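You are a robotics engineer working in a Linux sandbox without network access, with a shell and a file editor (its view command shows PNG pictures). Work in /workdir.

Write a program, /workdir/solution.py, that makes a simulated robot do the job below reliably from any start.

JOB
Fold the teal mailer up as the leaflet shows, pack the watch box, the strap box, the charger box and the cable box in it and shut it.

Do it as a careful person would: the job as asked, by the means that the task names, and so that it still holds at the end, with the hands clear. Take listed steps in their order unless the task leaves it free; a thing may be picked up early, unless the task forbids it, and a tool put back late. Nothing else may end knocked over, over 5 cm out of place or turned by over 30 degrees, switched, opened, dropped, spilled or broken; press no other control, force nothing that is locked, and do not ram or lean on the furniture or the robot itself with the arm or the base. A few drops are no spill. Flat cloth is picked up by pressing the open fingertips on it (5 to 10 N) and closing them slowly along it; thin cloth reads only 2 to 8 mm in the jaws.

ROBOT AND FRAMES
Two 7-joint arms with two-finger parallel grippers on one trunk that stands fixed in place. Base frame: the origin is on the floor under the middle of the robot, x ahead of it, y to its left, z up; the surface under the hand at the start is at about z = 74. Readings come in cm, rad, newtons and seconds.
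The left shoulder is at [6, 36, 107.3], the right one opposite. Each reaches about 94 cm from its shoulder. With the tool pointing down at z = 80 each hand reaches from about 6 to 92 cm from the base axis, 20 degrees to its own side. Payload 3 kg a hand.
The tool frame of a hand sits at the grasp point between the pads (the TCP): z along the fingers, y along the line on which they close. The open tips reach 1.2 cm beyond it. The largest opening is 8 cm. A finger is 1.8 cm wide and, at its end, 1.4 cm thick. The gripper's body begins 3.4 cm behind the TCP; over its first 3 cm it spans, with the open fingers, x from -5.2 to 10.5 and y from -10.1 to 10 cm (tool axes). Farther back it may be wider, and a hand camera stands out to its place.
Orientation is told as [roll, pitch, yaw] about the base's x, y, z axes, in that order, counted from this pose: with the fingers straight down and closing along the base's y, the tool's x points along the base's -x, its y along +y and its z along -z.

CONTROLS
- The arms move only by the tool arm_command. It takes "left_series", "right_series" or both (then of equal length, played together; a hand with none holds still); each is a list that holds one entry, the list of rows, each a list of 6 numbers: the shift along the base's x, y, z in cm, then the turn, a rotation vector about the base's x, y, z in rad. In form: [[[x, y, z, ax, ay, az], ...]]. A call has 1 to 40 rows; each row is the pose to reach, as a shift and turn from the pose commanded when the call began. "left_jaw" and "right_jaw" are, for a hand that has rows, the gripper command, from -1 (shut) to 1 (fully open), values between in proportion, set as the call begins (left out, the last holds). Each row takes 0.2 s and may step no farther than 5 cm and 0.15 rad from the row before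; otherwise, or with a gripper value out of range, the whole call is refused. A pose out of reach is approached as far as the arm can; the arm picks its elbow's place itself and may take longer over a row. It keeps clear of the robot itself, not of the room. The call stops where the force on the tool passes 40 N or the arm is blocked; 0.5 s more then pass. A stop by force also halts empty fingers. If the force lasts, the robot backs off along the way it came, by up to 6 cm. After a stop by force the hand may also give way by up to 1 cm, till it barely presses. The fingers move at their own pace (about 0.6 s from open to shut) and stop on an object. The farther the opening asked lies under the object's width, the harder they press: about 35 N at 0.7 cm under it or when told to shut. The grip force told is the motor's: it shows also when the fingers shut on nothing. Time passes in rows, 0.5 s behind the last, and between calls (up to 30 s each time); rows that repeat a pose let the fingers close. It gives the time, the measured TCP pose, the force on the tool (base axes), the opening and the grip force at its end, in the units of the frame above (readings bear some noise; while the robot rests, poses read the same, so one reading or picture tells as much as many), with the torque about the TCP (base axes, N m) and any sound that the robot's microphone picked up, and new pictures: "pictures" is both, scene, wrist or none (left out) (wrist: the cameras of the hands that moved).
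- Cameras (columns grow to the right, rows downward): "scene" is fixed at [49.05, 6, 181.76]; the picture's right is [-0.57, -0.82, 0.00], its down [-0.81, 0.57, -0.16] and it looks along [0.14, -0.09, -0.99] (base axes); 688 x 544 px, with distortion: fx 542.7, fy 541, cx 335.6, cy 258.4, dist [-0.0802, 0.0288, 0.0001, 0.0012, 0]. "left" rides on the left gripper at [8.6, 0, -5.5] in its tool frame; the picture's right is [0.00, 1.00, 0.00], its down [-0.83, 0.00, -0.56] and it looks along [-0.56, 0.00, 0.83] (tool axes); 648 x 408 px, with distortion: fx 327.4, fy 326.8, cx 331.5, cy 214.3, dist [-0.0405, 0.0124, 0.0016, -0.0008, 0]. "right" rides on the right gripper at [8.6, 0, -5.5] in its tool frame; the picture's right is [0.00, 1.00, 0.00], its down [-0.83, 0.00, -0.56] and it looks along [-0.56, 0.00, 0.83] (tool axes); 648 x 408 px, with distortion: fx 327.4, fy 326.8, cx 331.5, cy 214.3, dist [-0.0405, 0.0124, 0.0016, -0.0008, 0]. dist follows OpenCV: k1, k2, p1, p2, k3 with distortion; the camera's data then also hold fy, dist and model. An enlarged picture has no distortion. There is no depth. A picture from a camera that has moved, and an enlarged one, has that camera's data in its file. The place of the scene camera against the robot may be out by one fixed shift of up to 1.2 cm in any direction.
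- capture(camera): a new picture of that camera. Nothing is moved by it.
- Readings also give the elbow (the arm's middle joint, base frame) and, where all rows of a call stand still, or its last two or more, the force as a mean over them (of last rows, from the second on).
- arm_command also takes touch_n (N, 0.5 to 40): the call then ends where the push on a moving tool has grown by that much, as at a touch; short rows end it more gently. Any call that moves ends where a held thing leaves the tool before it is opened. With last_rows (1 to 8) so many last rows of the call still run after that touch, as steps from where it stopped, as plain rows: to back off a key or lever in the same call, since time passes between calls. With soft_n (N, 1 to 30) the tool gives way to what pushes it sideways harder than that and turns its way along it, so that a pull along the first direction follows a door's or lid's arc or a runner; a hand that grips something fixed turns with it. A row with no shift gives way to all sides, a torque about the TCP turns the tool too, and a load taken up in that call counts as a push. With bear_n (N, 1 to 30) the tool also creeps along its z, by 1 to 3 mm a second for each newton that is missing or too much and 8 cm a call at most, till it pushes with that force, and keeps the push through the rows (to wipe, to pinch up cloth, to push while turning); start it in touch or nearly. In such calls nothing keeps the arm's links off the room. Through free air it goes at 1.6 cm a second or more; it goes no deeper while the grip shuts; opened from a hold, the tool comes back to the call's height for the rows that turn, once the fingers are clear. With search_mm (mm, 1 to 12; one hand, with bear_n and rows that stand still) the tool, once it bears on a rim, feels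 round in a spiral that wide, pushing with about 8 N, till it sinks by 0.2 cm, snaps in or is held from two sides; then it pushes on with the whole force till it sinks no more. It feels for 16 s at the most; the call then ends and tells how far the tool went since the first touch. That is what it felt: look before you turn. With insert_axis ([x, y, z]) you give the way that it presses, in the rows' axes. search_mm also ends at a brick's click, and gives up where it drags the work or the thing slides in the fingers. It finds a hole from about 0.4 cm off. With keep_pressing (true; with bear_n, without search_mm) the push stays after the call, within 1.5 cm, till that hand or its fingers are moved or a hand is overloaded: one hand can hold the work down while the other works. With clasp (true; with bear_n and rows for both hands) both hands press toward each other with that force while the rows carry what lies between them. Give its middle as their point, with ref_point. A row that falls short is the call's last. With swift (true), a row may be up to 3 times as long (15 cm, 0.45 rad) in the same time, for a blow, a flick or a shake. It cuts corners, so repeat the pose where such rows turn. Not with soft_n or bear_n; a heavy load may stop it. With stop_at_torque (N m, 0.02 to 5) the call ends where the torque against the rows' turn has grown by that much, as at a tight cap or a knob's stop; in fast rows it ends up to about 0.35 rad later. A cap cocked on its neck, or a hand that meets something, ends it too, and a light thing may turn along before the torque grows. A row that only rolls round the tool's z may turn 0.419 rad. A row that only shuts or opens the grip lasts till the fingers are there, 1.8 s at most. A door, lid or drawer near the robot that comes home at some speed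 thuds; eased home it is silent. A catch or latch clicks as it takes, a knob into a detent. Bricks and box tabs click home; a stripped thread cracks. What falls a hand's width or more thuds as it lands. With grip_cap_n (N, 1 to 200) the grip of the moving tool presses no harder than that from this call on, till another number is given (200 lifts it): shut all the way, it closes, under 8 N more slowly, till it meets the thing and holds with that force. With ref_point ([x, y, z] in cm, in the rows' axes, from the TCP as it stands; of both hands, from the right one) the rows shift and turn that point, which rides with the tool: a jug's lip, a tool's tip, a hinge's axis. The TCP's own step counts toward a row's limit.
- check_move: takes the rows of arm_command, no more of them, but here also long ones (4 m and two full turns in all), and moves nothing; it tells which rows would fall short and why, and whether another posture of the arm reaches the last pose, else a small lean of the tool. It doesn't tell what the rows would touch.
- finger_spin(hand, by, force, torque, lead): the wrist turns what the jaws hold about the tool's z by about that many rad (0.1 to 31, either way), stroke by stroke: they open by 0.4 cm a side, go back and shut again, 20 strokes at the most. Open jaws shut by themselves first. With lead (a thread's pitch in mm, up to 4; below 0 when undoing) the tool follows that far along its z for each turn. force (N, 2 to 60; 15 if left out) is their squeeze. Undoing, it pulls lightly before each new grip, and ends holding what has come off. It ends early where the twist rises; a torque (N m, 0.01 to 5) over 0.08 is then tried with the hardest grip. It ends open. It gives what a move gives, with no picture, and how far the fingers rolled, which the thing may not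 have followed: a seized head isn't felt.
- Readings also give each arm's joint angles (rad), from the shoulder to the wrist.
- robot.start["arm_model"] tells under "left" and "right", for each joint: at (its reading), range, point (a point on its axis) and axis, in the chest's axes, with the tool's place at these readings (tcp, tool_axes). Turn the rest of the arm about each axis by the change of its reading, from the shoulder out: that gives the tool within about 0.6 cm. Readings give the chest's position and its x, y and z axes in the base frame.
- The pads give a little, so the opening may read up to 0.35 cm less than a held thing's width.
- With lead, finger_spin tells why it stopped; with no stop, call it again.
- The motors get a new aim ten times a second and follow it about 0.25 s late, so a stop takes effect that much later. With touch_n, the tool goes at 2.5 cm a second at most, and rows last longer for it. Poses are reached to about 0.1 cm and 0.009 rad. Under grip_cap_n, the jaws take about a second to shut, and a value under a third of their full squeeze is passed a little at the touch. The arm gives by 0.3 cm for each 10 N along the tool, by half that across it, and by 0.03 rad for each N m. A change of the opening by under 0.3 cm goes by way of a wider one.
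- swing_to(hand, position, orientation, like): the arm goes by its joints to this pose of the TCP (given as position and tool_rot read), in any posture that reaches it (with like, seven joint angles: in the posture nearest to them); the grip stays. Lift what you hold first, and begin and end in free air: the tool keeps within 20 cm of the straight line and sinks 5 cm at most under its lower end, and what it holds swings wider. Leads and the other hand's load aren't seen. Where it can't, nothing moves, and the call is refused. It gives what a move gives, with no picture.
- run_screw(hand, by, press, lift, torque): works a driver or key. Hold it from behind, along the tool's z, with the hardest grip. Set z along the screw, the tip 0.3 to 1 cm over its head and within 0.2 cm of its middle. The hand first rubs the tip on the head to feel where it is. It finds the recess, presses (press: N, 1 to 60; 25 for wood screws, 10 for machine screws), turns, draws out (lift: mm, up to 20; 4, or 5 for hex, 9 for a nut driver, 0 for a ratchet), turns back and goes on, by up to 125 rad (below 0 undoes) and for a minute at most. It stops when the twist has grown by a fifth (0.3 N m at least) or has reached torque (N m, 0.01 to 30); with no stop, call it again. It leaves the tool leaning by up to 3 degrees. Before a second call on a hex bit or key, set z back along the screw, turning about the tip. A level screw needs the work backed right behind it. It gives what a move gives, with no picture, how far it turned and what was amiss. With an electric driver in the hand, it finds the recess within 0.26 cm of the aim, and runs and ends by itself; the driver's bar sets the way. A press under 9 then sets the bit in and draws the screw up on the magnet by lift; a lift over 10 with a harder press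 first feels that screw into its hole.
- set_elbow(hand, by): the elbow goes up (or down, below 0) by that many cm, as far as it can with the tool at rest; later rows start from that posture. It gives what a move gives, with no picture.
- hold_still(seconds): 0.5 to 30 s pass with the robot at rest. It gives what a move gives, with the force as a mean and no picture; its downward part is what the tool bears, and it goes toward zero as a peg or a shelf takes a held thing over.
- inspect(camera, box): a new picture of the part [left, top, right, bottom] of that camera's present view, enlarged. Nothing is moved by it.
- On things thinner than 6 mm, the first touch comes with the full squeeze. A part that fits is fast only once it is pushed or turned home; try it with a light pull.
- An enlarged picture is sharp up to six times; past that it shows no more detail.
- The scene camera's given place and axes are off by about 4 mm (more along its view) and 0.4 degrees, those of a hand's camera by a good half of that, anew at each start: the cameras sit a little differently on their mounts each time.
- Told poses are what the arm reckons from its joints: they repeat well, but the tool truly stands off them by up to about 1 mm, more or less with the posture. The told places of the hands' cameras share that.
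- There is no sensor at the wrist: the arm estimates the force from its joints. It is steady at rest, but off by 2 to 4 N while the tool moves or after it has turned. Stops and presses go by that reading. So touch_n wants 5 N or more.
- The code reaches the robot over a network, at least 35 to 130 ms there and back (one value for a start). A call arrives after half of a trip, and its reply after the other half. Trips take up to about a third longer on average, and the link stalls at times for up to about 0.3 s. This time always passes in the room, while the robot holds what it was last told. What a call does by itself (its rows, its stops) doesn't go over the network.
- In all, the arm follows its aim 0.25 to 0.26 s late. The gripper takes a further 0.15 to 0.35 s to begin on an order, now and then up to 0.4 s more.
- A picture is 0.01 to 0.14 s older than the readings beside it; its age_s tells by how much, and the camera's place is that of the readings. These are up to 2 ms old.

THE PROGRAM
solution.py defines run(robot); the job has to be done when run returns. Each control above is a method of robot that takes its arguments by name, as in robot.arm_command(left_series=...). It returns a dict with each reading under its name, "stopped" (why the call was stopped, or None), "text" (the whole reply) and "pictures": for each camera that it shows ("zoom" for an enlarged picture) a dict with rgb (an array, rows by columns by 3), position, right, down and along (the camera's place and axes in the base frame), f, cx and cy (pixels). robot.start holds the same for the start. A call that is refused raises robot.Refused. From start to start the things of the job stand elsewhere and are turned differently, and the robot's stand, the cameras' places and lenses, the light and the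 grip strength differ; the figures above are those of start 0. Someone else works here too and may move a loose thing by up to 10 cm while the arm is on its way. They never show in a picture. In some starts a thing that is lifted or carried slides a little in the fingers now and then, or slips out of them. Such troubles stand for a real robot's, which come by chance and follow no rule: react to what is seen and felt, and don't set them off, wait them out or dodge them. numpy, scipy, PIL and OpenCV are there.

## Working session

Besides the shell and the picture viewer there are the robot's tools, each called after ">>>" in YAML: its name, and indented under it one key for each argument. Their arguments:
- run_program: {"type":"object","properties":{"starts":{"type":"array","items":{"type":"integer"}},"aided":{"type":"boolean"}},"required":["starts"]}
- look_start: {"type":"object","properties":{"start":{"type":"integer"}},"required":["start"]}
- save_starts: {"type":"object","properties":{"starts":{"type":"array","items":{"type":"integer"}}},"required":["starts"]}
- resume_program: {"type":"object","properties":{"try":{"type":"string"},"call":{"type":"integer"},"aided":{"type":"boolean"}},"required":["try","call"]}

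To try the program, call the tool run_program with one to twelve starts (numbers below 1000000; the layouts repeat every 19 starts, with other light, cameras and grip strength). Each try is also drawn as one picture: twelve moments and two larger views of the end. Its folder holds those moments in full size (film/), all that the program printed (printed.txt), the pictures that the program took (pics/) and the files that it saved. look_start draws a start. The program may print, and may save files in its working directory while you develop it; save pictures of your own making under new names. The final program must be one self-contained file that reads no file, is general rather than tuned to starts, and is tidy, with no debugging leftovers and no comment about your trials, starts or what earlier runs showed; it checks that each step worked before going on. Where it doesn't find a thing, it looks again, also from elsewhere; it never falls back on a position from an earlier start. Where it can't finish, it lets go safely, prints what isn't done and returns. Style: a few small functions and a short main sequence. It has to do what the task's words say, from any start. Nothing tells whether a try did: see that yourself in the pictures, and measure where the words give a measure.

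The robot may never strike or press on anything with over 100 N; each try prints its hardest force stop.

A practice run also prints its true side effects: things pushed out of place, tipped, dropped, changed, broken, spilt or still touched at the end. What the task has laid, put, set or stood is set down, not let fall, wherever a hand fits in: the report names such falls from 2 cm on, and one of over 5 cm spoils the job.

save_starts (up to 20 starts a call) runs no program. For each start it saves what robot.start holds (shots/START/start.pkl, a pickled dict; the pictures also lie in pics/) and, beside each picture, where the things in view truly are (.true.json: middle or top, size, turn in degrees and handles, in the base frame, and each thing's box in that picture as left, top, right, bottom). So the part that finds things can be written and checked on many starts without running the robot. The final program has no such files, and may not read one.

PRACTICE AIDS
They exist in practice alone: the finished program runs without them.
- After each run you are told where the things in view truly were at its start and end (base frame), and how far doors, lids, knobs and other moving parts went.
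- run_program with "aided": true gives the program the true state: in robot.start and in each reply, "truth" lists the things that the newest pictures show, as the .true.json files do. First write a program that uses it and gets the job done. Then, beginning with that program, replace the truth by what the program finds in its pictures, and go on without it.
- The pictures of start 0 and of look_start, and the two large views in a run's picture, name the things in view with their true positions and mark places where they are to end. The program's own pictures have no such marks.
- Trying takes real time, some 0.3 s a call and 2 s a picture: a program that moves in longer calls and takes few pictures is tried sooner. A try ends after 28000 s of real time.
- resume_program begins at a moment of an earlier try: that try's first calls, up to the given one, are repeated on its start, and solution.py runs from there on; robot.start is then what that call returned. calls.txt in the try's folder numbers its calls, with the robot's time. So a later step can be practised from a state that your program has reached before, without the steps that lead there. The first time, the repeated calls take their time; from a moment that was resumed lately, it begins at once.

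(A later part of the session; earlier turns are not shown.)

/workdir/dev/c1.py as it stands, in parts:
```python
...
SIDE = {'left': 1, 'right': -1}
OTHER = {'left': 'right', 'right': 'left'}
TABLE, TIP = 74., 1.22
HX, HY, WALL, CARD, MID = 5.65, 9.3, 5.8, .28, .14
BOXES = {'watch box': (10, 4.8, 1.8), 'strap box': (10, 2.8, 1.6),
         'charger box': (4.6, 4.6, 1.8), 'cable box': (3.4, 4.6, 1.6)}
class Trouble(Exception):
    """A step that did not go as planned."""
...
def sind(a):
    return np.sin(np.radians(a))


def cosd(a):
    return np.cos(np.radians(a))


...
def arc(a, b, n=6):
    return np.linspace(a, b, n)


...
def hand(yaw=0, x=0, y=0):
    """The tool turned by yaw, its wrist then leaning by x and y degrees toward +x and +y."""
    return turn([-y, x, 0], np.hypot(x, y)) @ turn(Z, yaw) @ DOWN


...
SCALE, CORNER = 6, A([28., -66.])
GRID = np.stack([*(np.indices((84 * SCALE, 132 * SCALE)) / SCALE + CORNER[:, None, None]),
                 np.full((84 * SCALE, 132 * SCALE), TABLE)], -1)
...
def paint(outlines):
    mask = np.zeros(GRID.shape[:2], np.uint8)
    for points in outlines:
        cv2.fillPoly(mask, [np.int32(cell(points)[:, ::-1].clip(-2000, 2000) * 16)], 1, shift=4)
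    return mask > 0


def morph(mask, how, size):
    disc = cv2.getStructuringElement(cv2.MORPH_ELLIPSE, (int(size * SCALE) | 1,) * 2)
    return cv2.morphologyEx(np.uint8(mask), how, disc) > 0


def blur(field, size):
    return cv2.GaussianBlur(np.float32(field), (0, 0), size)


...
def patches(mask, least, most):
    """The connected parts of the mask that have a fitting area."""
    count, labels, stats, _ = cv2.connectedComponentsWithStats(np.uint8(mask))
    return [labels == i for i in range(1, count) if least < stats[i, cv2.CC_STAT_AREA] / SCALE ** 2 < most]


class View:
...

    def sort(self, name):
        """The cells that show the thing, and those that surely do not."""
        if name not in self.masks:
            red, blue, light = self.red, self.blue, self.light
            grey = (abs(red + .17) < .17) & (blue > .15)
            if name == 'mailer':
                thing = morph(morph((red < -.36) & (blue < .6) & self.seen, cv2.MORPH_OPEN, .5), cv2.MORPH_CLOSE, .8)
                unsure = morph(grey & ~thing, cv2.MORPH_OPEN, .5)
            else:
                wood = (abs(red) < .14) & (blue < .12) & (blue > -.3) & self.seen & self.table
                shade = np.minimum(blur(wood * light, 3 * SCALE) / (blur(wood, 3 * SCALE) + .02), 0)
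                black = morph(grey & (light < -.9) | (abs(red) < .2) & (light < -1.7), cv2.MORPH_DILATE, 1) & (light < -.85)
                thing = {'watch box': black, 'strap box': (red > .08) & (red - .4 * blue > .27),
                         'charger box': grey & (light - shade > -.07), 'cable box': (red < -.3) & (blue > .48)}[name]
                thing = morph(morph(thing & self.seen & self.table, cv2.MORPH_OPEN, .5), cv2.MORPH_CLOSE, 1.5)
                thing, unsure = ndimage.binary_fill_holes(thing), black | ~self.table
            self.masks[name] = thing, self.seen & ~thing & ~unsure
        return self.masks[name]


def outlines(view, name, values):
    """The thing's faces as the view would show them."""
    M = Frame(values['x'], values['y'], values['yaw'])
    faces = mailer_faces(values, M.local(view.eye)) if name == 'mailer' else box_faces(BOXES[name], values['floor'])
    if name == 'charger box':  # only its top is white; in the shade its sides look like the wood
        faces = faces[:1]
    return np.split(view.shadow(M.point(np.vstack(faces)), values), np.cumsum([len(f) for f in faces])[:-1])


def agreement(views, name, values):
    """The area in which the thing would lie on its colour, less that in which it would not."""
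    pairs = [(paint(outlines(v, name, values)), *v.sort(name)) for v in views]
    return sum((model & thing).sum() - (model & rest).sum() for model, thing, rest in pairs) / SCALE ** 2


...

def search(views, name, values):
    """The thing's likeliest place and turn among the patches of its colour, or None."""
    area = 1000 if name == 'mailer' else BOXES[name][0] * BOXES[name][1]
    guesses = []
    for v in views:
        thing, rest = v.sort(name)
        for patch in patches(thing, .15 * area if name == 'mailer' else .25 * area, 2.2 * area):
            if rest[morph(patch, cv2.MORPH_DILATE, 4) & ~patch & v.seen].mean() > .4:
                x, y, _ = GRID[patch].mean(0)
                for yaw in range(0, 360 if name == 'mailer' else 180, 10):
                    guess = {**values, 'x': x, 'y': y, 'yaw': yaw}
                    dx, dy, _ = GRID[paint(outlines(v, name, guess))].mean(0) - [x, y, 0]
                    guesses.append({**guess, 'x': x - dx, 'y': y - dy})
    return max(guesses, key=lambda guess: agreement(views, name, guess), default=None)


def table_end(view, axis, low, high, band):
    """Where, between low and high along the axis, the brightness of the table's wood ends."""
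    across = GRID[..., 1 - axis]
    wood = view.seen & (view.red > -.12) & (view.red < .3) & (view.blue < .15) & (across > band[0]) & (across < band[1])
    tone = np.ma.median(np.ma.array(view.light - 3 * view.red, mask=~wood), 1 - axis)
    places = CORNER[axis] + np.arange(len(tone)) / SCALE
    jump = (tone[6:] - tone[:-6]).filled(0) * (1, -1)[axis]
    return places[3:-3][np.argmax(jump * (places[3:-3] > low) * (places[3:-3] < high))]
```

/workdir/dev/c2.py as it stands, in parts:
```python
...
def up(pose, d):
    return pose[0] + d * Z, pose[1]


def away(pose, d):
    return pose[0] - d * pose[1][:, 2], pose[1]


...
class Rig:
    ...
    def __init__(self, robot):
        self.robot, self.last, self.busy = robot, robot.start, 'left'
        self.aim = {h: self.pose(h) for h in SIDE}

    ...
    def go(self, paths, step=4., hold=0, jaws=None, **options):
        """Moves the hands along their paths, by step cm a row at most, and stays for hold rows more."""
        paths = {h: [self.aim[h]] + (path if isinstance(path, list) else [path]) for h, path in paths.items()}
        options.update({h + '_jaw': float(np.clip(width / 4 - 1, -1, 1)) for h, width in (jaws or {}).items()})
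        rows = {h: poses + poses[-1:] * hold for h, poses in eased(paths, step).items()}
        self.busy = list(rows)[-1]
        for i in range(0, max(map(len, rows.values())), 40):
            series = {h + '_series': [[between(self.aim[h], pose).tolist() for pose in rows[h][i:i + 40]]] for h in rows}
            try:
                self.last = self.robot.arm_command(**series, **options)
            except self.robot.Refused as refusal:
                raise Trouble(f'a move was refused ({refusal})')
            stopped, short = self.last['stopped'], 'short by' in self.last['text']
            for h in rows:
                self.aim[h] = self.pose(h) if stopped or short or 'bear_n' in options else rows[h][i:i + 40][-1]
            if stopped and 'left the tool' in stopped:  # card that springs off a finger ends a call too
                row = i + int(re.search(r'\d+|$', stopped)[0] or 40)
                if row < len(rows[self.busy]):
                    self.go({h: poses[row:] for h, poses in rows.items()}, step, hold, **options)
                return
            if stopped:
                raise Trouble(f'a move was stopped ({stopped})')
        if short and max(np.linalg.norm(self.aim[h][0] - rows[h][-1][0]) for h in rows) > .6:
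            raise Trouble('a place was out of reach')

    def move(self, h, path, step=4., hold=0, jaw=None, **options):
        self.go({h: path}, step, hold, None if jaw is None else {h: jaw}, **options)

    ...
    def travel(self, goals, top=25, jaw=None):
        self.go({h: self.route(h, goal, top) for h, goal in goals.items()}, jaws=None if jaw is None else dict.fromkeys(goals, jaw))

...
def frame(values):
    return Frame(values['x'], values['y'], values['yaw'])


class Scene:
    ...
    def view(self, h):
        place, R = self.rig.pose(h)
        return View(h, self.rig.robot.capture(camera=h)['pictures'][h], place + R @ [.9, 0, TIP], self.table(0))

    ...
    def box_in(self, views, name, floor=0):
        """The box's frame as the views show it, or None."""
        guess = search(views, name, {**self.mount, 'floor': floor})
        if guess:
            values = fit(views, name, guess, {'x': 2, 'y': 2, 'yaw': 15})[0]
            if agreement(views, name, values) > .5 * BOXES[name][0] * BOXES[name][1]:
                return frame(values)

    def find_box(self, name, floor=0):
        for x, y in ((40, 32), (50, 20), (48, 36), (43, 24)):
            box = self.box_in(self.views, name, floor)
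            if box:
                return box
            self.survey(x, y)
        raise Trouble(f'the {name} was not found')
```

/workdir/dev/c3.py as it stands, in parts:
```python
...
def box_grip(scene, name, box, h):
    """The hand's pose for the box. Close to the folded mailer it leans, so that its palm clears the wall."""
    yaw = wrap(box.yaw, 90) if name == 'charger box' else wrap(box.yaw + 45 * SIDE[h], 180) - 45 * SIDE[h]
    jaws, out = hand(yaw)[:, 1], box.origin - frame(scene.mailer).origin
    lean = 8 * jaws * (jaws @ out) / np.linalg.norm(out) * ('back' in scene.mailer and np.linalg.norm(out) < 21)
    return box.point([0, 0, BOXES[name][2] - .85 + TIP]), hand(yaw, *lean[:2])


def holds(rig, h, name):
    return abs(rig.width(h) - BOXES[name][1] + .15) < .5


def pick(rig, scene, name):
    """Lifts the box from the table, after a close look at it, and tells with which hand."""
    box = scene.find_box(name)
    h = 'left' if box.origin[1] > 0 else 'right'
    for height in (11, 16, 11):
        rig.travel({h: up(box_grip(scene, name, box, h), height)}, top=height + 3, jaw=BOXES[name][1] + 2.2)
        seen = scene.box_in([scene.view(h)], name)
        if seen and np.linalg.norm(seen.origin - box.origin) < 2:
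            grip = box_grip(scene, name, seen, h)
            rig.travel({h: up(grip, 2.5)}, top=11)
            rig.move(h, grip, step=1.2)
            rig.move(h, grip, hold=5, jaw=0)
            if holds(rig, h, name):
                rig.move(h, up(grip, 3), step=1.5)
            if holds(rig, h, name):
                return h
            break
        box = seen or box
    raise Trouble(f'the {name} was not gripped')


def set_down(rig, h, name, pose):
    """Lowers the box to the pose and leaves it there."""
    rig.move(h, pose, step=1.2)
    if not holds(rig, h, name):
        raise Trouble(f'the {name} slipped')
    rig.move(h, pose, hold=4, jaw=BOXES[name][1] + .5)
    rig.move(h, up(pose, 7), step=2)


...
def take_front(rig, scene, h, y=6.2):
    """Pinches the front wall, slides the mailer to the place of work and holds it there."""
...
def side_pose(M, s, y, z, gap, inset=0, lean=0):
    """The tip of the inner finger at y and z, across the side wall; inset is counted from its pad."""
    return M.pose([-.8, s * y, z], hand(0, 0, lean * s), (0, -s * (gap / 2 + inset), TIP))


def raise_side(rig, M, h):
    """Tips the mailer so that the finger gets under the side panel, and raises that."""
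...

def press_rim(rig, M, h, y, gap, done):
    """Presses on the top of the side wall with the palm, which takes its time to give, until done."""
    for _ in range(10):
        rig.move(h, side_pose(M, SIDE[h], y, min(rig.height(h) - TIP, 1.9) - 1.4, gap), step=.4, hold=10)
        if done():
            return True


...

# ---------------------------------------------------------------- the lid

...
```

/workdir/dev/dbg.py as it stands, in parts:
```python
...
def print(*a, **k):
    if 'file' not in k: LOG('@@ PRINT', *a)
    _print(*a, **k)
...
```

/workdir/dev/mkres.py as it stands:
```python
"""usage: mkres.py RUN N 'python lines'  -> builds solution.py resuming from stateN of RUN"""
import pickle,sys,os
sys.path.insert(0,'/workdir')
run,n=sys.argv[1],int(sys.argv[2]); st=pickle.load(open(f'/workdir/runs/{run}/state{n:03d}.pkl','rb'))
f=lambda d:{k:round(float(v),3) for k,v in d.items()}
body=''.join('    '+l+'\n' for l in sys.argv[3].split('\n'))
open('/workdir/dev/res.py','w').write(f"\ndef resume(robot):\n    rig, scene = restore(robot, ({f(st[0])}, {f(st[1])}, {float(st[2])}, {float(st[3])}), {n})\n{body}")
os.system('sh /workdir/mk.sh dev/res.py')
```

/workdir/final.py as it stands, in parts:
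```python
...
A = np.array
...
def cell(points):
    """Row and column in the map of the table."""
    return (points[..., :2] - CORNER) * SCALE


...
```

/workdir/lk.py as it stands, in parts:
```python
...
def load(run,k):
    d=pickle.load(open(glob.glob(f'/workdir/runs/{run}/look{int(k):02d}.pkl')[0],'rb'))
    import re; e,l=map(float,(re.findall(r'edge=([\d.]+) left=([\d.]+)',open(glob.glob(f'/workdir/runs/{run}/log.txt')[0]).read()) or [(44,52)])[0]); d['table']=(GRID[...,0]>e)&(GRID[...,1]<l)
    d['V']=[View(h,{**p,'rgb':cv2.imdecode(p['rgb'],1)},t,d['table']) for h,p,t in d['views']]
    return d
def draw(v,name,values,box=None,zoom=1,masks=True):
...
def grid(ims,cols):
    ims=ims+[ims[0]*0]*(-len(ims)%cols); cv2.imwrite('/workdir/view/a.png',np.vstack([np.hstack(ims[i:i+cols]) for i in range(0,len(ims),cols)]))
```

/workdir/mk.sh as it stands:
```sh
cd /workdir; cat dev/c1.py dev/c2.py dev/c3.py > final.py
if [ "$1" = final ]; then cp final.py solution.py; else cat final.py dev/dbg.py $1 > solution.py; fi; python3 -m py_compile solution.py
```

```bash
cd /workdir; cat > /tmp/q.py <<'E'
import sys; sys.path.insert(0,'/workdir')
from lk import *
ims=[]
for k in (24,26):
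    d=load('061_start200',k); v=d['V'][0]
    ims.append(cv2.resize(v.picture['rgb'][:,:,::-1],(648,408))); im=draw(v,'charger box',None,(40,85,-66,5),1.5); ims.append(cv2.resize(im,(648,408)))
    for p in ((50.5,-34),(59.6,-57.4),(60,-45),(55,-25)):
        c=tuple(np.int32(cell(A(p)))); print(k,p,[round(float(f[c]),2) for f in (v.red,v.blue,v.light)])
grid(ims,2)
E
python3 /tmp/q.py; cat dev/vt.py
```

```text
24 (50.5, -34) [-0.15, 0.29, 0.29]
24 (59.6, -57.4) [-0.17, 0.33, -0.08]
24 (60, -45) [-0.17, 0.32, -0.19]
24 (55, -25) [-0.0, 0.0, 0.03]
26 (50.5, -34) [-0.17, 0.38, -3.92]
26 (59.6, -57.4) [-0.17, 0.38, -3.92]
26 (60, -45) [-0.17, 0.38, -3.92]
26 (55, -25) [-0.17, 0.38, -3.92]
"""regression of box colours: coverage of the true top face and single-view detection"""
import sys,json,os; sys.path.insert(0,'/workdir')
from lk import *
from multiprocessing import Pool
def items(src):
    if isinstance(src,int):
        d=pickle.load(open(f'/workdir/shots/{src}/start.pkl','rb')); T={}
        for f in glob.glob(f'/workdir/shots/{src}/pics/*.true.json'): T.update({t['name']:t for t in json.load(open(f))['things']})
        V=[View(h,d['pictures'][h],A(d[h+'_position'])+Rot.from_euler('xyz',d[h+'_tool_rot']).as_matrix()@DOWN@[.9,0,TIP],(GRID[...,0]>(49.5 if src%19==3 else 44.5))&(GRID[...,1]<[47,37,48,42,47,46,44,43,47,47,47,42,48,42,48,52,43,52,47][src%19])) for h in SIDE]
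        return V,{n:(*T[n]['centre'],T[n]['yaw']+90*(n=='cable box')) for n in BOXES if n in T}
    d=load(*src); return d['V'],{n:d['truth'][n.split()[0]][:4] for n in BOXES if n.split()[0] in d['truth'] and d['tag'] in ('mailer',n)}
def test(src):
    V,T=items(src); S=Scene(None); S.edge,S.left_end=43,52; out=[]
    for v in V:
        for n,(x,y,z,yaw) in T.items():
            val=dict(x=x,y=y,yaw=yaw,floor=z-TABLE-BOXES[n][2]/2); top=outlines(v,n,val)[0]
            b=S.box_in([v],n)
            if b and np.hypot(*(b.values[:2]-[x,y]))>4: print('FALSE',src,v.h,n,b.values.round(1),round(agreement([v],n,dict(zip(('x','y','yaw'),b.values),floor=0))/BOXES[n][0]/BOXES[n][1],2))
            if val['floor']>.5 or sample(np.float32(morph(v.seen,cv2.MORPH_ERODE,2)),top).min()<1 or np.hypot(*(v.eye[:2]-[x,y]))>1.1*(v.eye[2]-TABLE): continue
            if n!='watch box' and 'watch box' in T and T['watch box'][2]>76: continue
            cov=v.sort(n)[0][paint([top])].mean()
            e=(np.hypot(*(b.values[:2]-[x,y])),abs(wrap(b.yaw-yaw,90 if n=='charger box' else 180))) if b else (99,99)
            m=morph(paint([top]),cv2.MORPH_ERODE,.8)
            out.append((src,v.h,n,round(cov,2),round(e[0],2),round(e[1],1),*(round(float(np.median(c[m])),2) for c in (v.red,v.blue,v.light))))
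    return out
if __name__=='__main__':
    srcs=sorted(int(s) for s in os.listdir('/workdir/shots'))+[(r.split('/')[-2],1) for r in sorted(glob.glob('/workdir/runs/0[5-9]*/look01.pkl')) if os.path.exists(r) and 'start teal' in open(r[:-10]+'log.txt').readline()]+[(f.split('/')[-2],int(f[-6:-4])) for f in sorted(glob.glob('/workdir/runs/0[5-9]*/look*.pkl')) if f.split('/')[-2]>'057' and (lambda d: d['truth'] and (d['tag']!='mailer' or not d['folds'] and 'flap' in d['mailer']))(pickle.load(open(f,'rb')))]
    with Pool(2) as p: R=sum(p.map(test,srcs),[])
    for n in BOXES:
        r=[x for x in R if x[2]==n]; a=A([x[3:] for x in r])
        print(n,len(r),'pct 0/5/50/95/100'); print(np.percentile(a,[0,5,50,95,100],axis=0).T.round(2).tolist())
        for x in r:
            if x[3]<.6 or x[4]>1.3 or x[5]>7: print('   ',*x)
```

View /workdir/view/a.png

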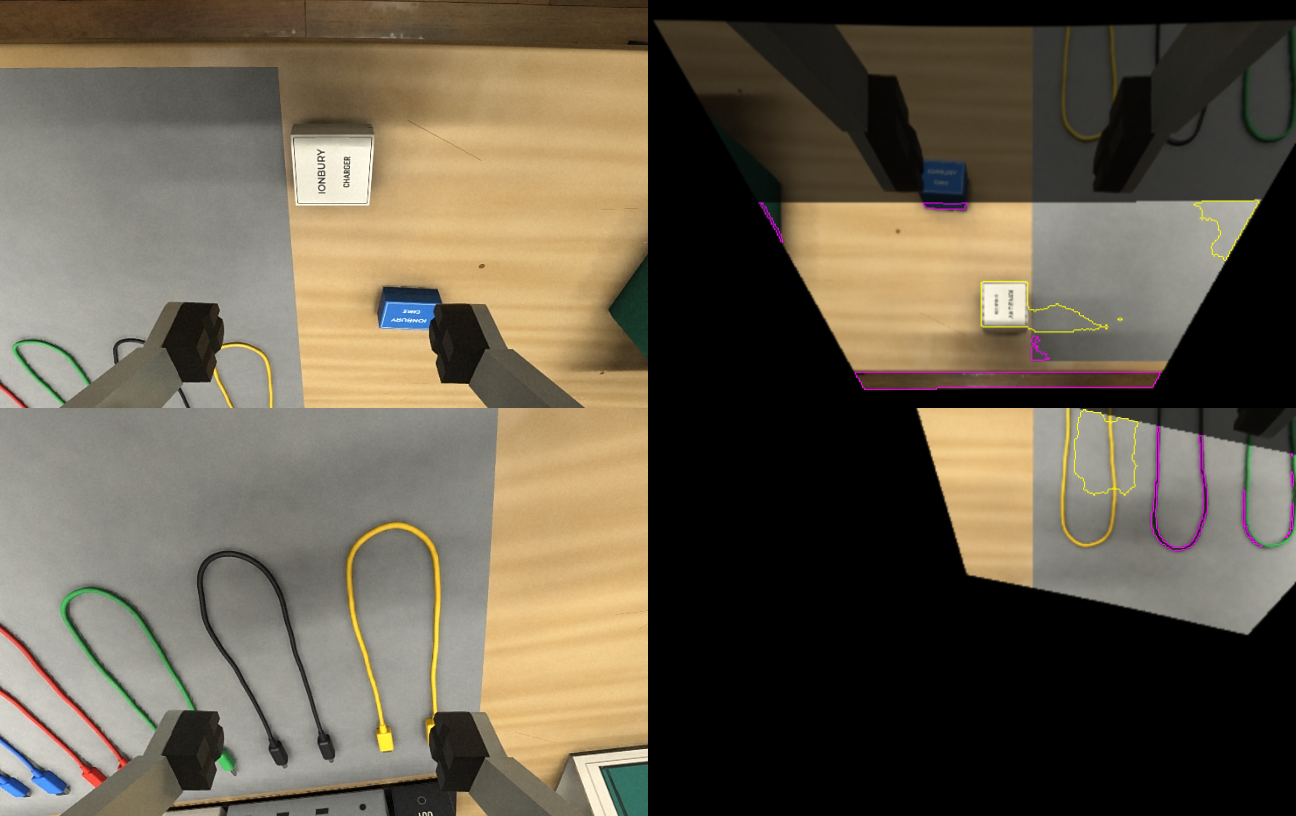

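```bash
cd /workdir; python3 - <<'E'
s=open('dev/c1.py').read()
old=s[s.index("def morph(mask"):s.index("def blur(")]
new='''def morph(field, how, size):
    disc = cv2.getStructuringElement(cv2.MORPH_ELLIPSE, (int(size * SCALE) | 1,) * 2)
    return cv2.morphologyEx(np.uint8(field), how, disc).astype(field.dtype)


'''
s=s.replace(old,new)
old=s[s.index("    def sort(self"):s.index("def outlines(")]
new='''    def white(self, grey):
        """The grey cells that are as bright as the wood nearby, in the shade too, and stand out from any wide grey ground."""
        wood = (abs(self.red) < .14) & (self.blue < .12) & (self.blue > -.3) & self.seen & self.table
        shade = np.minimum(blur(wood * self.light, 3 * SCALE) / (blur(wood, 3 * SCALE) + .02), 0)
        tone = np.uint8(grey * self.seen * np.clip(100 * (self.light + 1), 0, 255))
        ground = morph(np.where(self.seen, morph(tone, cv2.MORPH_CLOSE, 1.5), 255), cv2.MORPH_OPEN, 7)
        return (self.light - shade > -.07) & (tone > ground + 15.)

    def sort(self, name):
        """The cells that show the thing, and those that surely do not."""
        if name not in self.masks:
            red, blue, light = self.red, self.blue, self.light
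            grey = (abs(red + .17) < .17) & (blue > .15)
            if name == 'mailer':
                thing = morph(morph((red < -.36) & (blue < .6) & self.seen, cv2.MORPH_OPEN, .5), cv2.MORPH_CLOSE, .8)
                unsure = morph(grey & ~thing, cv2.MORPH_OPEN, .5)
            else:
                black = morph(grey & (light < -.9) | (abs(red) < .2) & (light < -1.7), cv2.MORPH_DILATE, 1) & (light < -.85)
                thing = self.white(grey) if name == 'charger box' else {
                    'watch box': black, 'strap box': (red > .08) & (red - .4 * blue > .27), 'cable box': (red < -.3) & (blue > .48)}[name]
                thing = morph(morph(thing & self.seen & self.table, cv2.MORPH_OPEN, .5), cv2.MORPH_CLOSE, 1.5)
                thing, unsure = ndimage.binary_fill_holes(thing), black | ~self.table
            self.masks[name] = thing, self.seen & ~thing & ~unsure
        return self.masks[name]


'''
s=s.replace(old,new)
open('dev/c1.py','w').write(s)
E
sh mk.sh; python3 /tmp/q.py >/dev/null; nproc; time python3 dev/vt.py 2>&1 | tail -60
```

```text
2
    ('061_start201', 27) right watch box 0.3 99 99 0.36 -0.35 -0.28
    ('061_start202', 21) left watch box 0.37 99 99 0.35 -0.29 -0.22
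    ('061_start202', 21) right watch box 0.3 99 99 0.37 -0.36 -0.21
    ('061_start202', 22) left watch box 0.36 99 99 0.35 -0.31 -0.27
    ('061_start202', 22) right watch box 0.33 99 99 0.37 -0.38 -0.25
    ('061_start202', 24) left watch box 0.28 99 99 0.36 -0.3 -0.21
    ('061_start202', 24) right watch box 0.31 99 99 0.38 -0.37 -0.25
    ('061_start202', 26) left watch box 0.3 99 99 0.35 -0.28 -0.21
    ('061_start202', 26) right watch box 0.31 99 99 0.37 -0.38 -0.26
    ('061_start203', 20) left watch box 0.24 99 99 0.33 -0.3 -0.15
    ('061_start203', 20) right watch box 0.22 99 99 0.35 -0.33 -0.2
    ('061_start203', 21) left watch box 0.27 99 99 0.31 -0.3 -0.15
    ('061_start203', 21) right watch box 0.32 99 99 0.34 -0.3 -0.19
    ('061_start203', 23) left watch box 0.23 99 99 0.34 -0.31 -0.17
    ('061_start203', 23) right watch box 0.31 99 99 0.3 -0.31 -0.21
    ('061_start203', 25) left watch box 0.24 99 99 0.35 -0.3 -0.18
    ('061_start203', 25) right watch box 0.31 99 99 0.35 -0.33 -0.23
    ('061_start205', 22) left watch box 0.25 99 99 0.31 -0.35 -0.14
    ('061_start205', 22) right watch box 0.27 99 99 0.32 -0.38 -0.2
    ('061_start205', 23) left watch box 0.24 99 99 0.39 -0.4 -0.2
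    ('061_start205', 23) right watch box 0.25 99 99 0.4 -0.4 -0.25
    ('061_start205', 25) left watch box 0.24 99 99 0.4 -0.4 -0.2
    ('061_start205', 25) right watch box 0.25 99 99 0.39 -0.39 -0.24
    ('061_start205', 27) left watch box 0.24 99 99 0.37 -0.39 -0.2
    ('061_start205', 27) right watch box 0.26 99 99 0.4 -0.37 -0.26
    ('061_start206', 20) left watch box 0.21 99 99 0.23 -0.27 -0.14
    ('061_start206', 20) right watch box 0.25 99 99 0.25 -0.29 -0.19
    ('061_start206', 21) left watch box 0.23 99 99 0.33 -0.34 -0.2
    ('061_start206', 21) right watch box 0.24 99 99 0.3 -0.29 -0.23
    ('061_start206', 23) left watch box 0.21 99 99 0.36 -0.34 -0.2
    ('061_start206', 23) right watch box 0.22 99 99 0.31 -0.29 -0.24
    ('061_start206', 25) left watch box 0.21 99 99 0.33 -0.32 -0.2
    ('061_start206', 25) right watch box 0.25 99 99 0.32 -0.33 -0.25
    ('061_start207', 29) left watch box 0.21 99 99 0.24 -0.19 -0.11
    ('061_start207', 29) right watch box 0.24 99 99 0.22 -0.22 -0.13
    ('061_start207', 30) left watch box 0.25 99 99 0.22 -0.22 -0.16
    ('061_start207', 30) right watch box 0.28 99 99 0.18 -0.27 -0.19
    ('061_start207', 32) left watch box 0.25 99 99 0.27 -0.21 -0.16
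    ('061_start207', 32) right watch box 0.28 99 99 0.28 -0.28 -0.19
    ('061_start207', 34) left watch box 0.25 99 99 0.24 -0.21 -0.16
    ('061_start207', 34) right watch box 0.28 99 99 0.24 -0.27 -0.2
    ('061_start208', 20) left watch box 0.24 99 99 0.31 -0.29 -0.13
    ('061_start208', 20) right watch box 0.35 99 99 0.29 -0.28 -0.18
    ('061_start208', 21) left watch box 0.27 99 99 0.38 -0.41 -0.23
    ('061_start208', 21) right watch box 0.36 99 99 0.32 -0.32 -0.28
    ('061_start208', 23) left watch box 0.28 99 99 0.39 -0.41 -0.24
    ('061_start208', 23) right watch box 0.36 99 99 0.32 -0.28 -0.28
    ('061_start208', 25) left watch box 0.28 99 99 0.39 -0.41 -0.23
    ('061_start208', 25) right watch box 0.37 99 99 0.28 -0.26 -0.27
strap box 199 pct 0/5/50/95/100
[[0.67, 0.76, 0.92, 0.99, 1.0], [0.01, 0.09, 0.26, 0.65, 99.0], [0.0, 0.1, 0.4, 3.9, 99.0], [0.23, 0.37, 0.47, 0.57, 0.59], [-0.76, -0.63, -0.49, -0.36, -0.25], [-0.73, -0.61, -0.25, -0.14, -0.07]]
    ('057_start17', 27) left strap box 0.71 99 99 0.23 -0.45 -0.13
charger box 242 pct 0/5/50/95/100
[[0.72, 0.81, 0.92, 0.98, 1.0], [0.05, 0.09, 0.3, 0.74, 39.09], [0.0, 0.1, 0.7, 2.49, 4.4], [-0.24, -0.2, -0.17, -0.14, -0.13], [0.23, 0.26, 0.3, 0.37, 0.42], [-0.24, -0.04, 0.36, 0.45, 0.5]]
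    ('061_start208', 23) right charger box 0.86 39.09 3.0 -0.18 0.28 0.34
cable box 238 pct 0/5/50/95/100
[[0.62, 0.7, 0.88, 1.0, 1.0], [0.04, 0.11, 0.42, 0.9, 1.23], [0.0, 0.1, 1.2, 4.83, 9.2], [-0.83, -0.78, -0.69, -0.57, -0.5], [0.69, 0.73, 0.82, 0.9, 0.93], [-1.25, -0.76, -0.33, -0.23, -0.16]]
    ('054_start9', 1) right cable box 0.77 0.52 8.3 -0.58 0.76 -0.23
    ('056_start17', 1) right cable box 0.66 0.9 8.3 -0.55 0.71 -0.2
    ('057_start17', 1) right cable box 0.66 0.89 9.2 -0.55 0.71 -0.2
real	1m3.992s
user	1m57.313s
sys	0m1.532s
```

```bash
cd /workdir; sed -i "s/            if n!='watch box' and 'watch box' in T and T\['watch box'\]\[2\]>76: continue/            if val['floor']>.15: continue/" dev/vt.py; python3 dev/vt.py > /tmp/vt.txt 2>&1; grep -v '^   ' /tmp/vt.txt | cut -c1-230 | tail -50; grep '^   ' /tmp/vt.txt | head -20
```

```text
FALSE ('061_start208', 23) right charger box [86.7 26.8 -2. ] 1.07
watch box 167 pct 0/5/50/95/100
[[0.74, 0.82, 0.93, 0.99, 1.0], [0.06, 0.11, 0.32, 0.69, 0.96], [0.0, 0.1, 0.4, 1.6, 4.2], [-0.19, -0.18, -0.16, -0.14, -0.11], [0.24, 0.29, 0.33, 0.36, 0.37], [-1.9, -1.65, -1.51, -1.27, -1.15]]
strap box 124 pct 0/5/50/95/100
[[0.73, 0.77, 0.94, 1.0, 1.0], [0.01, 0.09, 0.24, 0.58, 0.73], [0.0, 0.02, 0.3, 1.0, 2.0], [0.3, 0.36, 0.5, 0.57, 0.59], [-0.76, -0.64, -0.52, -0.36, -0.25], [-0.73, -0.63, -0.34, -0.15, -0.07]]
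charger box 188 pct 0/5/50/95/100
[[0.77, 0.83, 0.92, 0.98, 1.0], [0.05, 0.09, 0.29, 0.73, 0.88], [0.0, 0.1, 0.7, 1.83, 2.9], [-0.24, -0.2, -0.17, -0.14, -0.13], [0.23, 0.25, 0.3, 0.36, 0.42], [-0.24, -0.1, 0.36, 0.46, 0.5]]
cable box 170 pct 0/5/50/95/100
[[0.62, 0.7, 0.85, 0.96, 0.97], [0.04, 0.1, 0.34, 0.72, 0.92], [0.0, 0.1, 1.5, 5.45, 9.2], [-0.83, -0.8, -0.65, -0.57, -0.5], [0.69, 0.72, 0.81, 0.91, 0.93], [-1.25, -0.83, -0.32, -0.22, -0.16]]
    ('054_start9', 1) right cable box 0.77 0.52 8.3 -0.58 0.76 -0.23
    ('056_start17', 1) right cable box 0.66 0.9 8.3 -0.55 0.71 -0.2
    ('057_start17', 1) right cable box 0.66 0.89 9.2 -0.55 0.71 -0.2
```

```bash
cd /workdir; cat > /tmp/q.py <<'E'
import sys; sys.path.insert(0,'/workdir')
from lk import *
ims=[]
for r,k in (('061_start208',23),):
    d=load(r,k)
    for v in d['V']: ims.append(draw(v,'charger box',None,None,1))
d=load('061_start200',24); ims.append(draw(d['V'][0],'charger box',None,None,1))
d=load('061_start200',26); ims.append(draw(d['V'][0],'charger box',None,None,1))
grid(ims,2)
E
python3 /tmp/q.py
```

```text
(no output)
```

View /workdir/view/a.png

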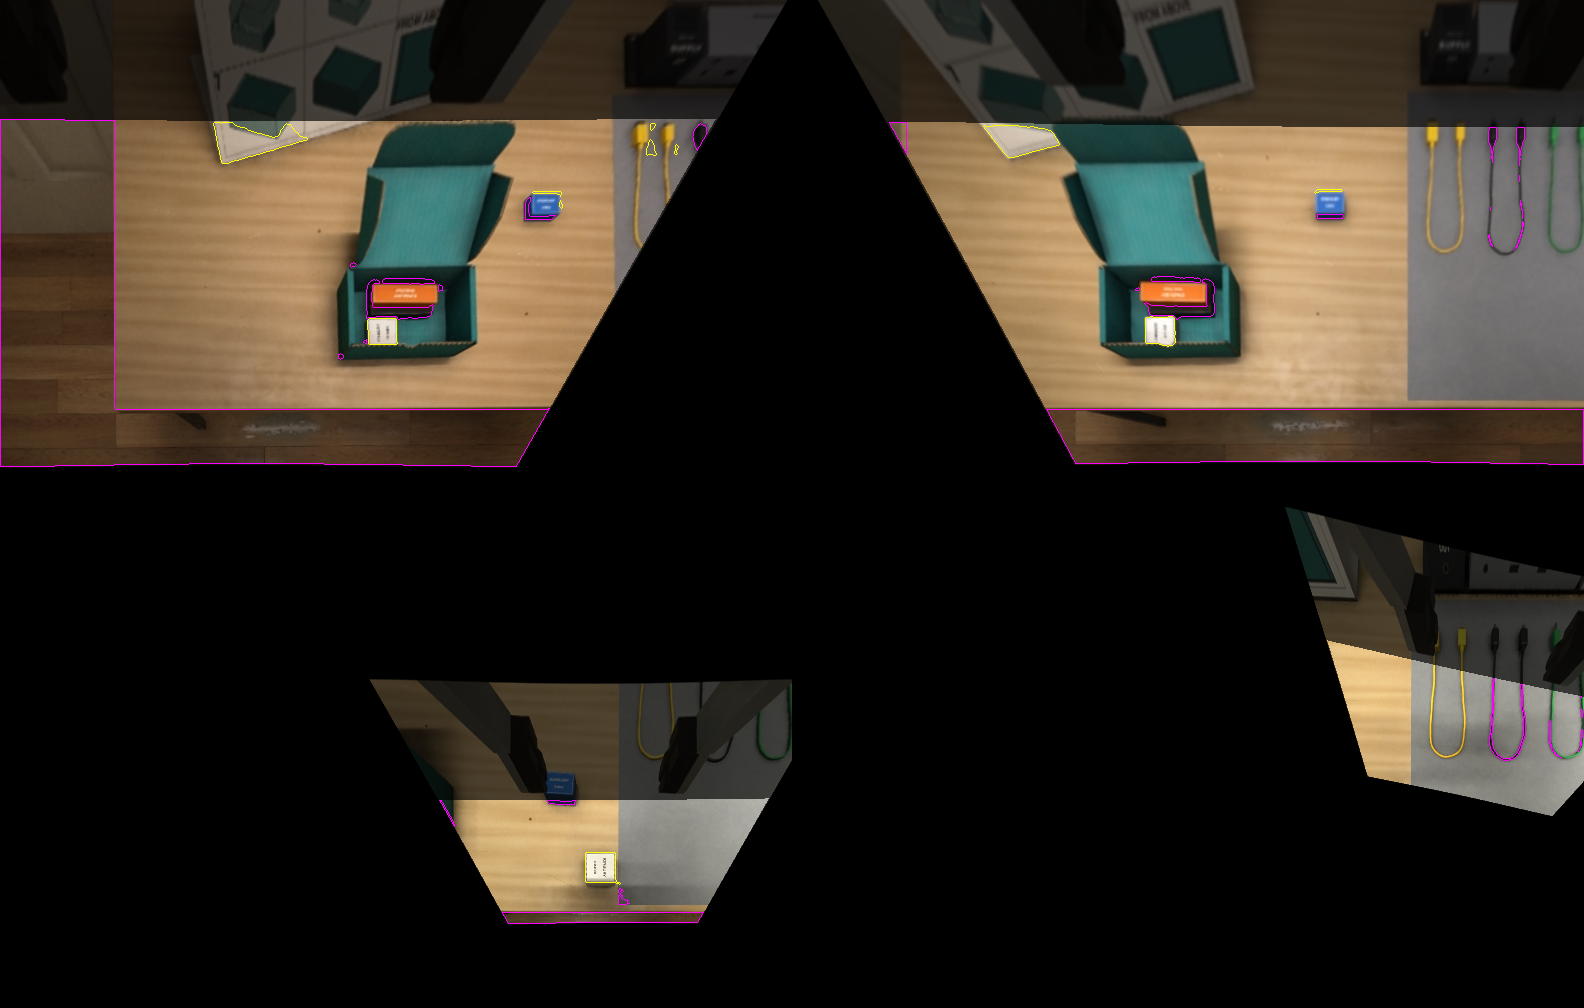

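```bash
cd /workdir; python3 - <<'E'
s=open('dev/c1.py').read()
old=s[s.index("def search("):s.index("def table_end(")]
new='''def search(views, name, values):
    """The thing's likeliest place and turn among the patches of its colour, or None. Whole patches count for more."""
    area = 1000 if name == 'mailer' else BOXES[name][0] * BOXES[name][1]
    guesses = [(0, None)]
    for v in views:
        thing, rest = v.sort(name)
        for patch in patches(thing, .15 * area if name == 'mailer' else .25 * area, 2.2 * area):
            if rest[morph(patch, cv2.MORPH_DILATE, 4) & ~patch & v.seen].mean() > .4:
                x, y, _ = GRID[patch].mean(0)
                weight = 1 if name == 'mailer' or v.seen[morph(patch, cv2.MORPH_DILATE, .5)].all() else .5
                for yaw in range(0, 360 if name == 'mailer' else 180, 10):
                    guess = {**values, 'x': x, 'y': y, 'yaw': yaw}
                    dx, dy, _ = GRID[paint(outlines(v, name, guess))].mean(0) - [x, y, 0]
                    guess.update(x=x - dx, y=y - dy)
                    guesses.append((weight * agreement(views, name, guess), guess))
    return max(guesses, key=lambda pair: pair[0])[1]


'''
s=s.replace(old,new)
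open('dev/c1.py','w').write(s)

s=open('dev/c2.py').read()
s=s.replace("self.robot, self.last, self.busy = robot, robot.start, 'left'","self.robot, self.last, self.busy, self.clicks = robot, robot.start, 'left', 0")
s=s.replace("""            stopped, short = self.last['stopped'], 'short by' in self.last['text']
""","""            stopped, short = self.last['stopped'], 'short by' in self.last['text']
            self.clicks += str(self.last.get('heard')).count('click')
""")
open('dev/c2.py','w').write(s)

s=open('dev/c3.py').read()
old=s[s.index("def pick("):s.index("def set_down(")]
new='''def look_closely(rig, scene, name, box, h):
    """Brings the open hand over the box, follows it if it has moved, and gives its frame."""
    for height in (11, 16, 22, 11):
        rig.travel({h: up(box_grip(scene, name, box, h), height)}, top=height + 3, jaw=BOXES[name][1] + 2.2)
        seen = scene.box_in([scene.view(h)], name)
        shift = np.linalg.norm(seen.origin - box.origin) if seen else np.inf
        if shift < 2:
            return seen
        box = seen if shift < 13 else box
    raise Trouble(f'the {name} was not seen from close by')


def pick(rig, scene, name):
    """Lifts the box from the table and tells with which hand."""
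    box = scene.find_box(name)
    h = 'left' if box.origin[1] > 0 else 'right'
    grip = box_grip(scene, name, look_closely(rig, scene, name, box, h), h)
    rig.travel({h: up(grip, 2.5)}, top=11)
    rig.move(h, grip, step=1.2, touch_n=15)
    rig.move(h, grip, hold=5, jaw=0)
    if holds(rig, h, name):
        rig.move(h, up(grip, 3), step=1.5)
    if not holds(rig, h, name):
        raise Trouble(f'the {name} was not gripped')
    return h


'''
s=s.replace(old,new)
old=s[s.index("def press_rim("):s.index("# ---------------------------------------------------------------- the lid")]
new='''def roll_lining(rig, M, h):
    """Bends the lining inward with one finger; the other comes to stand outside the wall."""
    s = SIDE[h]
    rig.move(h, [side_pose(M, s, HY - 4.7 * sind(b) + MID * cosd(b) - .3, WALL + MID + 4.7 * cosd(b) + MID * sind(b), 4.6, 1.4, 20 - b / 3.5)
                 for b in arc(25, 70, 4)], step=1.5, jaw=4.6)
    rig.move(h, side_pose(M, s, 5.2, 6.5, 4.6), step=1)


def raise_rolled_side(rig, M, h, angle):
    """Straddles a side wall that has sprung back to the angle with its lining bent, and sets it upright again."""
    path = [side_pose(M, SIDE[h], HY + MID + 4.6 * cosd(a), 4.6 * sind(a), 4.6, -4.6, .7 * (90 - a)) for a in arc(angle - 12, 88)]
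    rig.travel({h: away(path[0], 7)}, jaw=4.6)
    rig.move(h, path, step=1.2)


def press_rim(rig, M, h, y, gap, rounds, done):
    """Presses with the palm on the top of the side wall, which takes its time to give, until done."""
    for _ in range(rounds):
        with suppress(Trouble):
            rig.move(h, side_pose(M, SIDE[h], y, min(rig.height(h) - TIP, 1.9) - 1.4, gap), step=.4, hold=10)
        if done():
            return


def lock_lining(rig, M, h):
    """Presses the rim flat, then squeezes the lining to the wall and presses again, until both tabs have clicked."""
    s, clicks = SIDE[h], rig.clicks

    def flat():
        return rig.height(h) < 2.8

    def locked():
        return rig.clicks >= clicks + 2

    press_rim(rig, M, h, 6.5, 4.6, 20, flat)
    for _ in range(4):
        rig.move(h, side_pose(M, s, 7.6, 2, 2.4), step=1, jaw=2.4)
        rig.move(h, side_pose(M, s, 8.52, 2, .92), step=1, hold=6, jaw=.8)
        press_rim(rig, M, h, 8.52, .92, 5, locked)
        rig.move(h, side_pose(M, s, 7.6, 1.7, 2.8), hold=3, jaw=3.5)
        press_rim(rig, M, h, 7.6, 2.8, 8, flat)
        if locked():
            return


def fold_side(rig, scene, h):
    """Raises the side wall, rolls its lining over the ears and presses the tabs into their slots."""
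    M, folds = take_front(rig, scene, OTHER[h]), scene.mailer
    if folds.get(h + ' wall', 0) > 30 and folds[h + ' rim'] + folds[h + ' lining'] > 45:
        raise_rolled_side(rig, M, h, folds[h + ' wall'])
    else:
        raise_side(rig, M, h)
        roll_lining(rig, M, h)
    rig.move(h, [side_pose(M, SIDE[h], y, z, 4.6) for y, z in ((5.2, 3.6), (6.5, 2.3))], step=1)
    lock_lining(rig, M, h)
    rig.move(h, up(rig.aim[h], 7))


'''
s=s.replace(old,new)
open('dev/c3.py','w').write(s)
E
sh mk.sh; python3 dev/vt.py 2>&1 | cut -c1-200 | grep -v '^\[\['
python3 dev/mkres.py 061_start204 169 "for h in ('left', 'right'):
    scene.mailer.update({h + ' front ear': 90, h + ' back ear': 90})
    side = {h + ' wall': 90, h + ' rim': 85, h + ' lining': 95, 'front': 88, 'back': 86}
    achieve(rig, scene, side, lambda m: m[h + ' wall'] > 80, fold_side, h)"
```

```text
FALSE ('061_start208', 23) right charger box [86.7 26.8 -2. ] 1.07
watch box 167 pct 0/5/50/95/100
strap box 124 pct 0/5/50/95/100
charger box 188 pct 0/5/50/95/100
cable box 170 pct 0/5/50/95/100
    ('054_start9', 1) right cable box 0.77 0.52 8.3 -0.58 0.76 -0.23
    ('056_start17', 1) right cable box 0.66 0.9 8.3 -0.55 0.71 -0.2
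    ('057_start17', 1) right cable box 0.66 0.89 9.2 -0.55 0.71 -0.2
```

>>> resume_program:
  try: "061_start204"
  call: 169
  aided: true

```text
start 204: the program ran to its end; ended at 530 s after 55 calls; force stops 1, the hardest at 40 N; side effects: none; picture: runs/062_start204/film.png
truly, at the start (base frame, cm): teal mailer middle [60.5, 3.0, 74.1], turned -90.0 degrees; watch box middle [67.1, 38.5, 74.9], turned -37.0 degrees; teal mailer inside top [60.9, 3.0, 74.3], turned -90.0 degrees; strap box middle [76.8, 26.2, 74.8], turned -136.0 degrees; charger box middle [56.6, -24.1, 74.9], turned -111.0 degrees; cable box middle [78.9, -24.3, 74.8], turned 160.0 degrees; teal mailer right inner wall middle [60.5, -15.6, 74.1], turned to 0.0 degrees (shut 90.0, open 0.0); teal mailer right wall top middle [60.5, -12.5, 74.1], turned to 0.0 degrees (shut 90.0, open 0.0); teal mailer left front ear middle [52.1, 14.5, 74.1], turned to -0.0 degrees (shut 90.0, open 0.0); teal mailer right outer wall middle [60.5, -9.2, 74.1], turned to -0.0 degrees (shut 90.0, open 0.0); teal mailer left inner wall middle [60.5, 21.7, 74.1], turned to 0.0 degrees (shut 90.0, open 0.0); teal mailer right back ear middle [68.9, -8.5, 74.1], turned to 0.0 degrees (shut 90.0, open 0.0); teal mailer left wall top middle [60.5, 18.5, 74.1], turned to 0.0 degrees (shut 90.0, open 0.0); teal mailer left outer wall middle [60.5, 15.3, 74.1], turned to -0.0 degrees (shut 90.0, open 0.0); teal mailer right front ear middle [52.1, -8.5, 74.1], turned to -0.0 degrees (shut 90.0, open 0.0); teal mailer right lid wing middle [77.5, -7.3, 74.1], turned to 0.0 degrees (shut 90.0, open 0.0)
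truly, at the end (base frame, cm): teal mailer middle [58.1, 0.0, 74.1], turned -90.0 degrees; watch box middle [67.1, 38.5, 74.9], turned -37.0 degrees; teal mailer inside top [58.5, 0.0, 74.3], turned -90.0 degrees; strap box middle [76.8, 26.2, 74.8], turned -136.0 degrees; charger box middle [60.8, -31.1, 74.9], turned -90.0 degrees; cable box middle [78.9, -24.3, 74.8], turned 160.0 degrees; teal mailer tuck flap middle [65.6, 0.0, 93.4], turned to 0.6 degrees (shut 90.0, open 0.0); teal mailer right lid wing middle [64.8, -10.3, 85.5], turned to 0.0 degrees (shut 90.0, open 0.0); teal mailer left lid wing middle [64.8, 10.4, 85.5], turned to -0.9 degrees (shut 90.0, open 0.0)
truly, parts that move: teal mailer right inner wall turns from 90 (shut) to 0 (open) degrees: 0 at the start, 0 to 109.3 on the way, 89.5 at the end; teal mailer right wall top turns from 90 (shut) to 0 (open) degrees: 0 at the start, -0.1 to 91.5 on the way, 89.8 at the end; teal mailer left front ear turns from 90 (shut) to 0 (open) degrees: -0 at the start, -7.7 to 145.5 on the way, 89.5 at the end; teal mailer right outer wall turns from 90 (shut) to 0 (open) degrees: -0 at the start, -0 to 90.5 on the way, 89.5 at the end; teal mailer left inner wall turns from 90 (shut) to 0 (open) degrees: 0 at the start, 0 to 109.7 on the way, 91.4 at the end; teal mailer right back ear turns from 90 (shut) to 0 (open) degrees: 0 at the start, -19.9 to 126.7 on the way, 89.4 at the end; teal mailer left wall top turns from 90 (shut) to 0 (open) degrees: 0 at the start, -0.4 to 91.4 on the way, 87.9 at the end; teal mailer left outer wall turns from 90 (shut) to 0 (open) degrees: -0 at the start, -0.8 to 90.5 on the way, 89.5 at the end
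```

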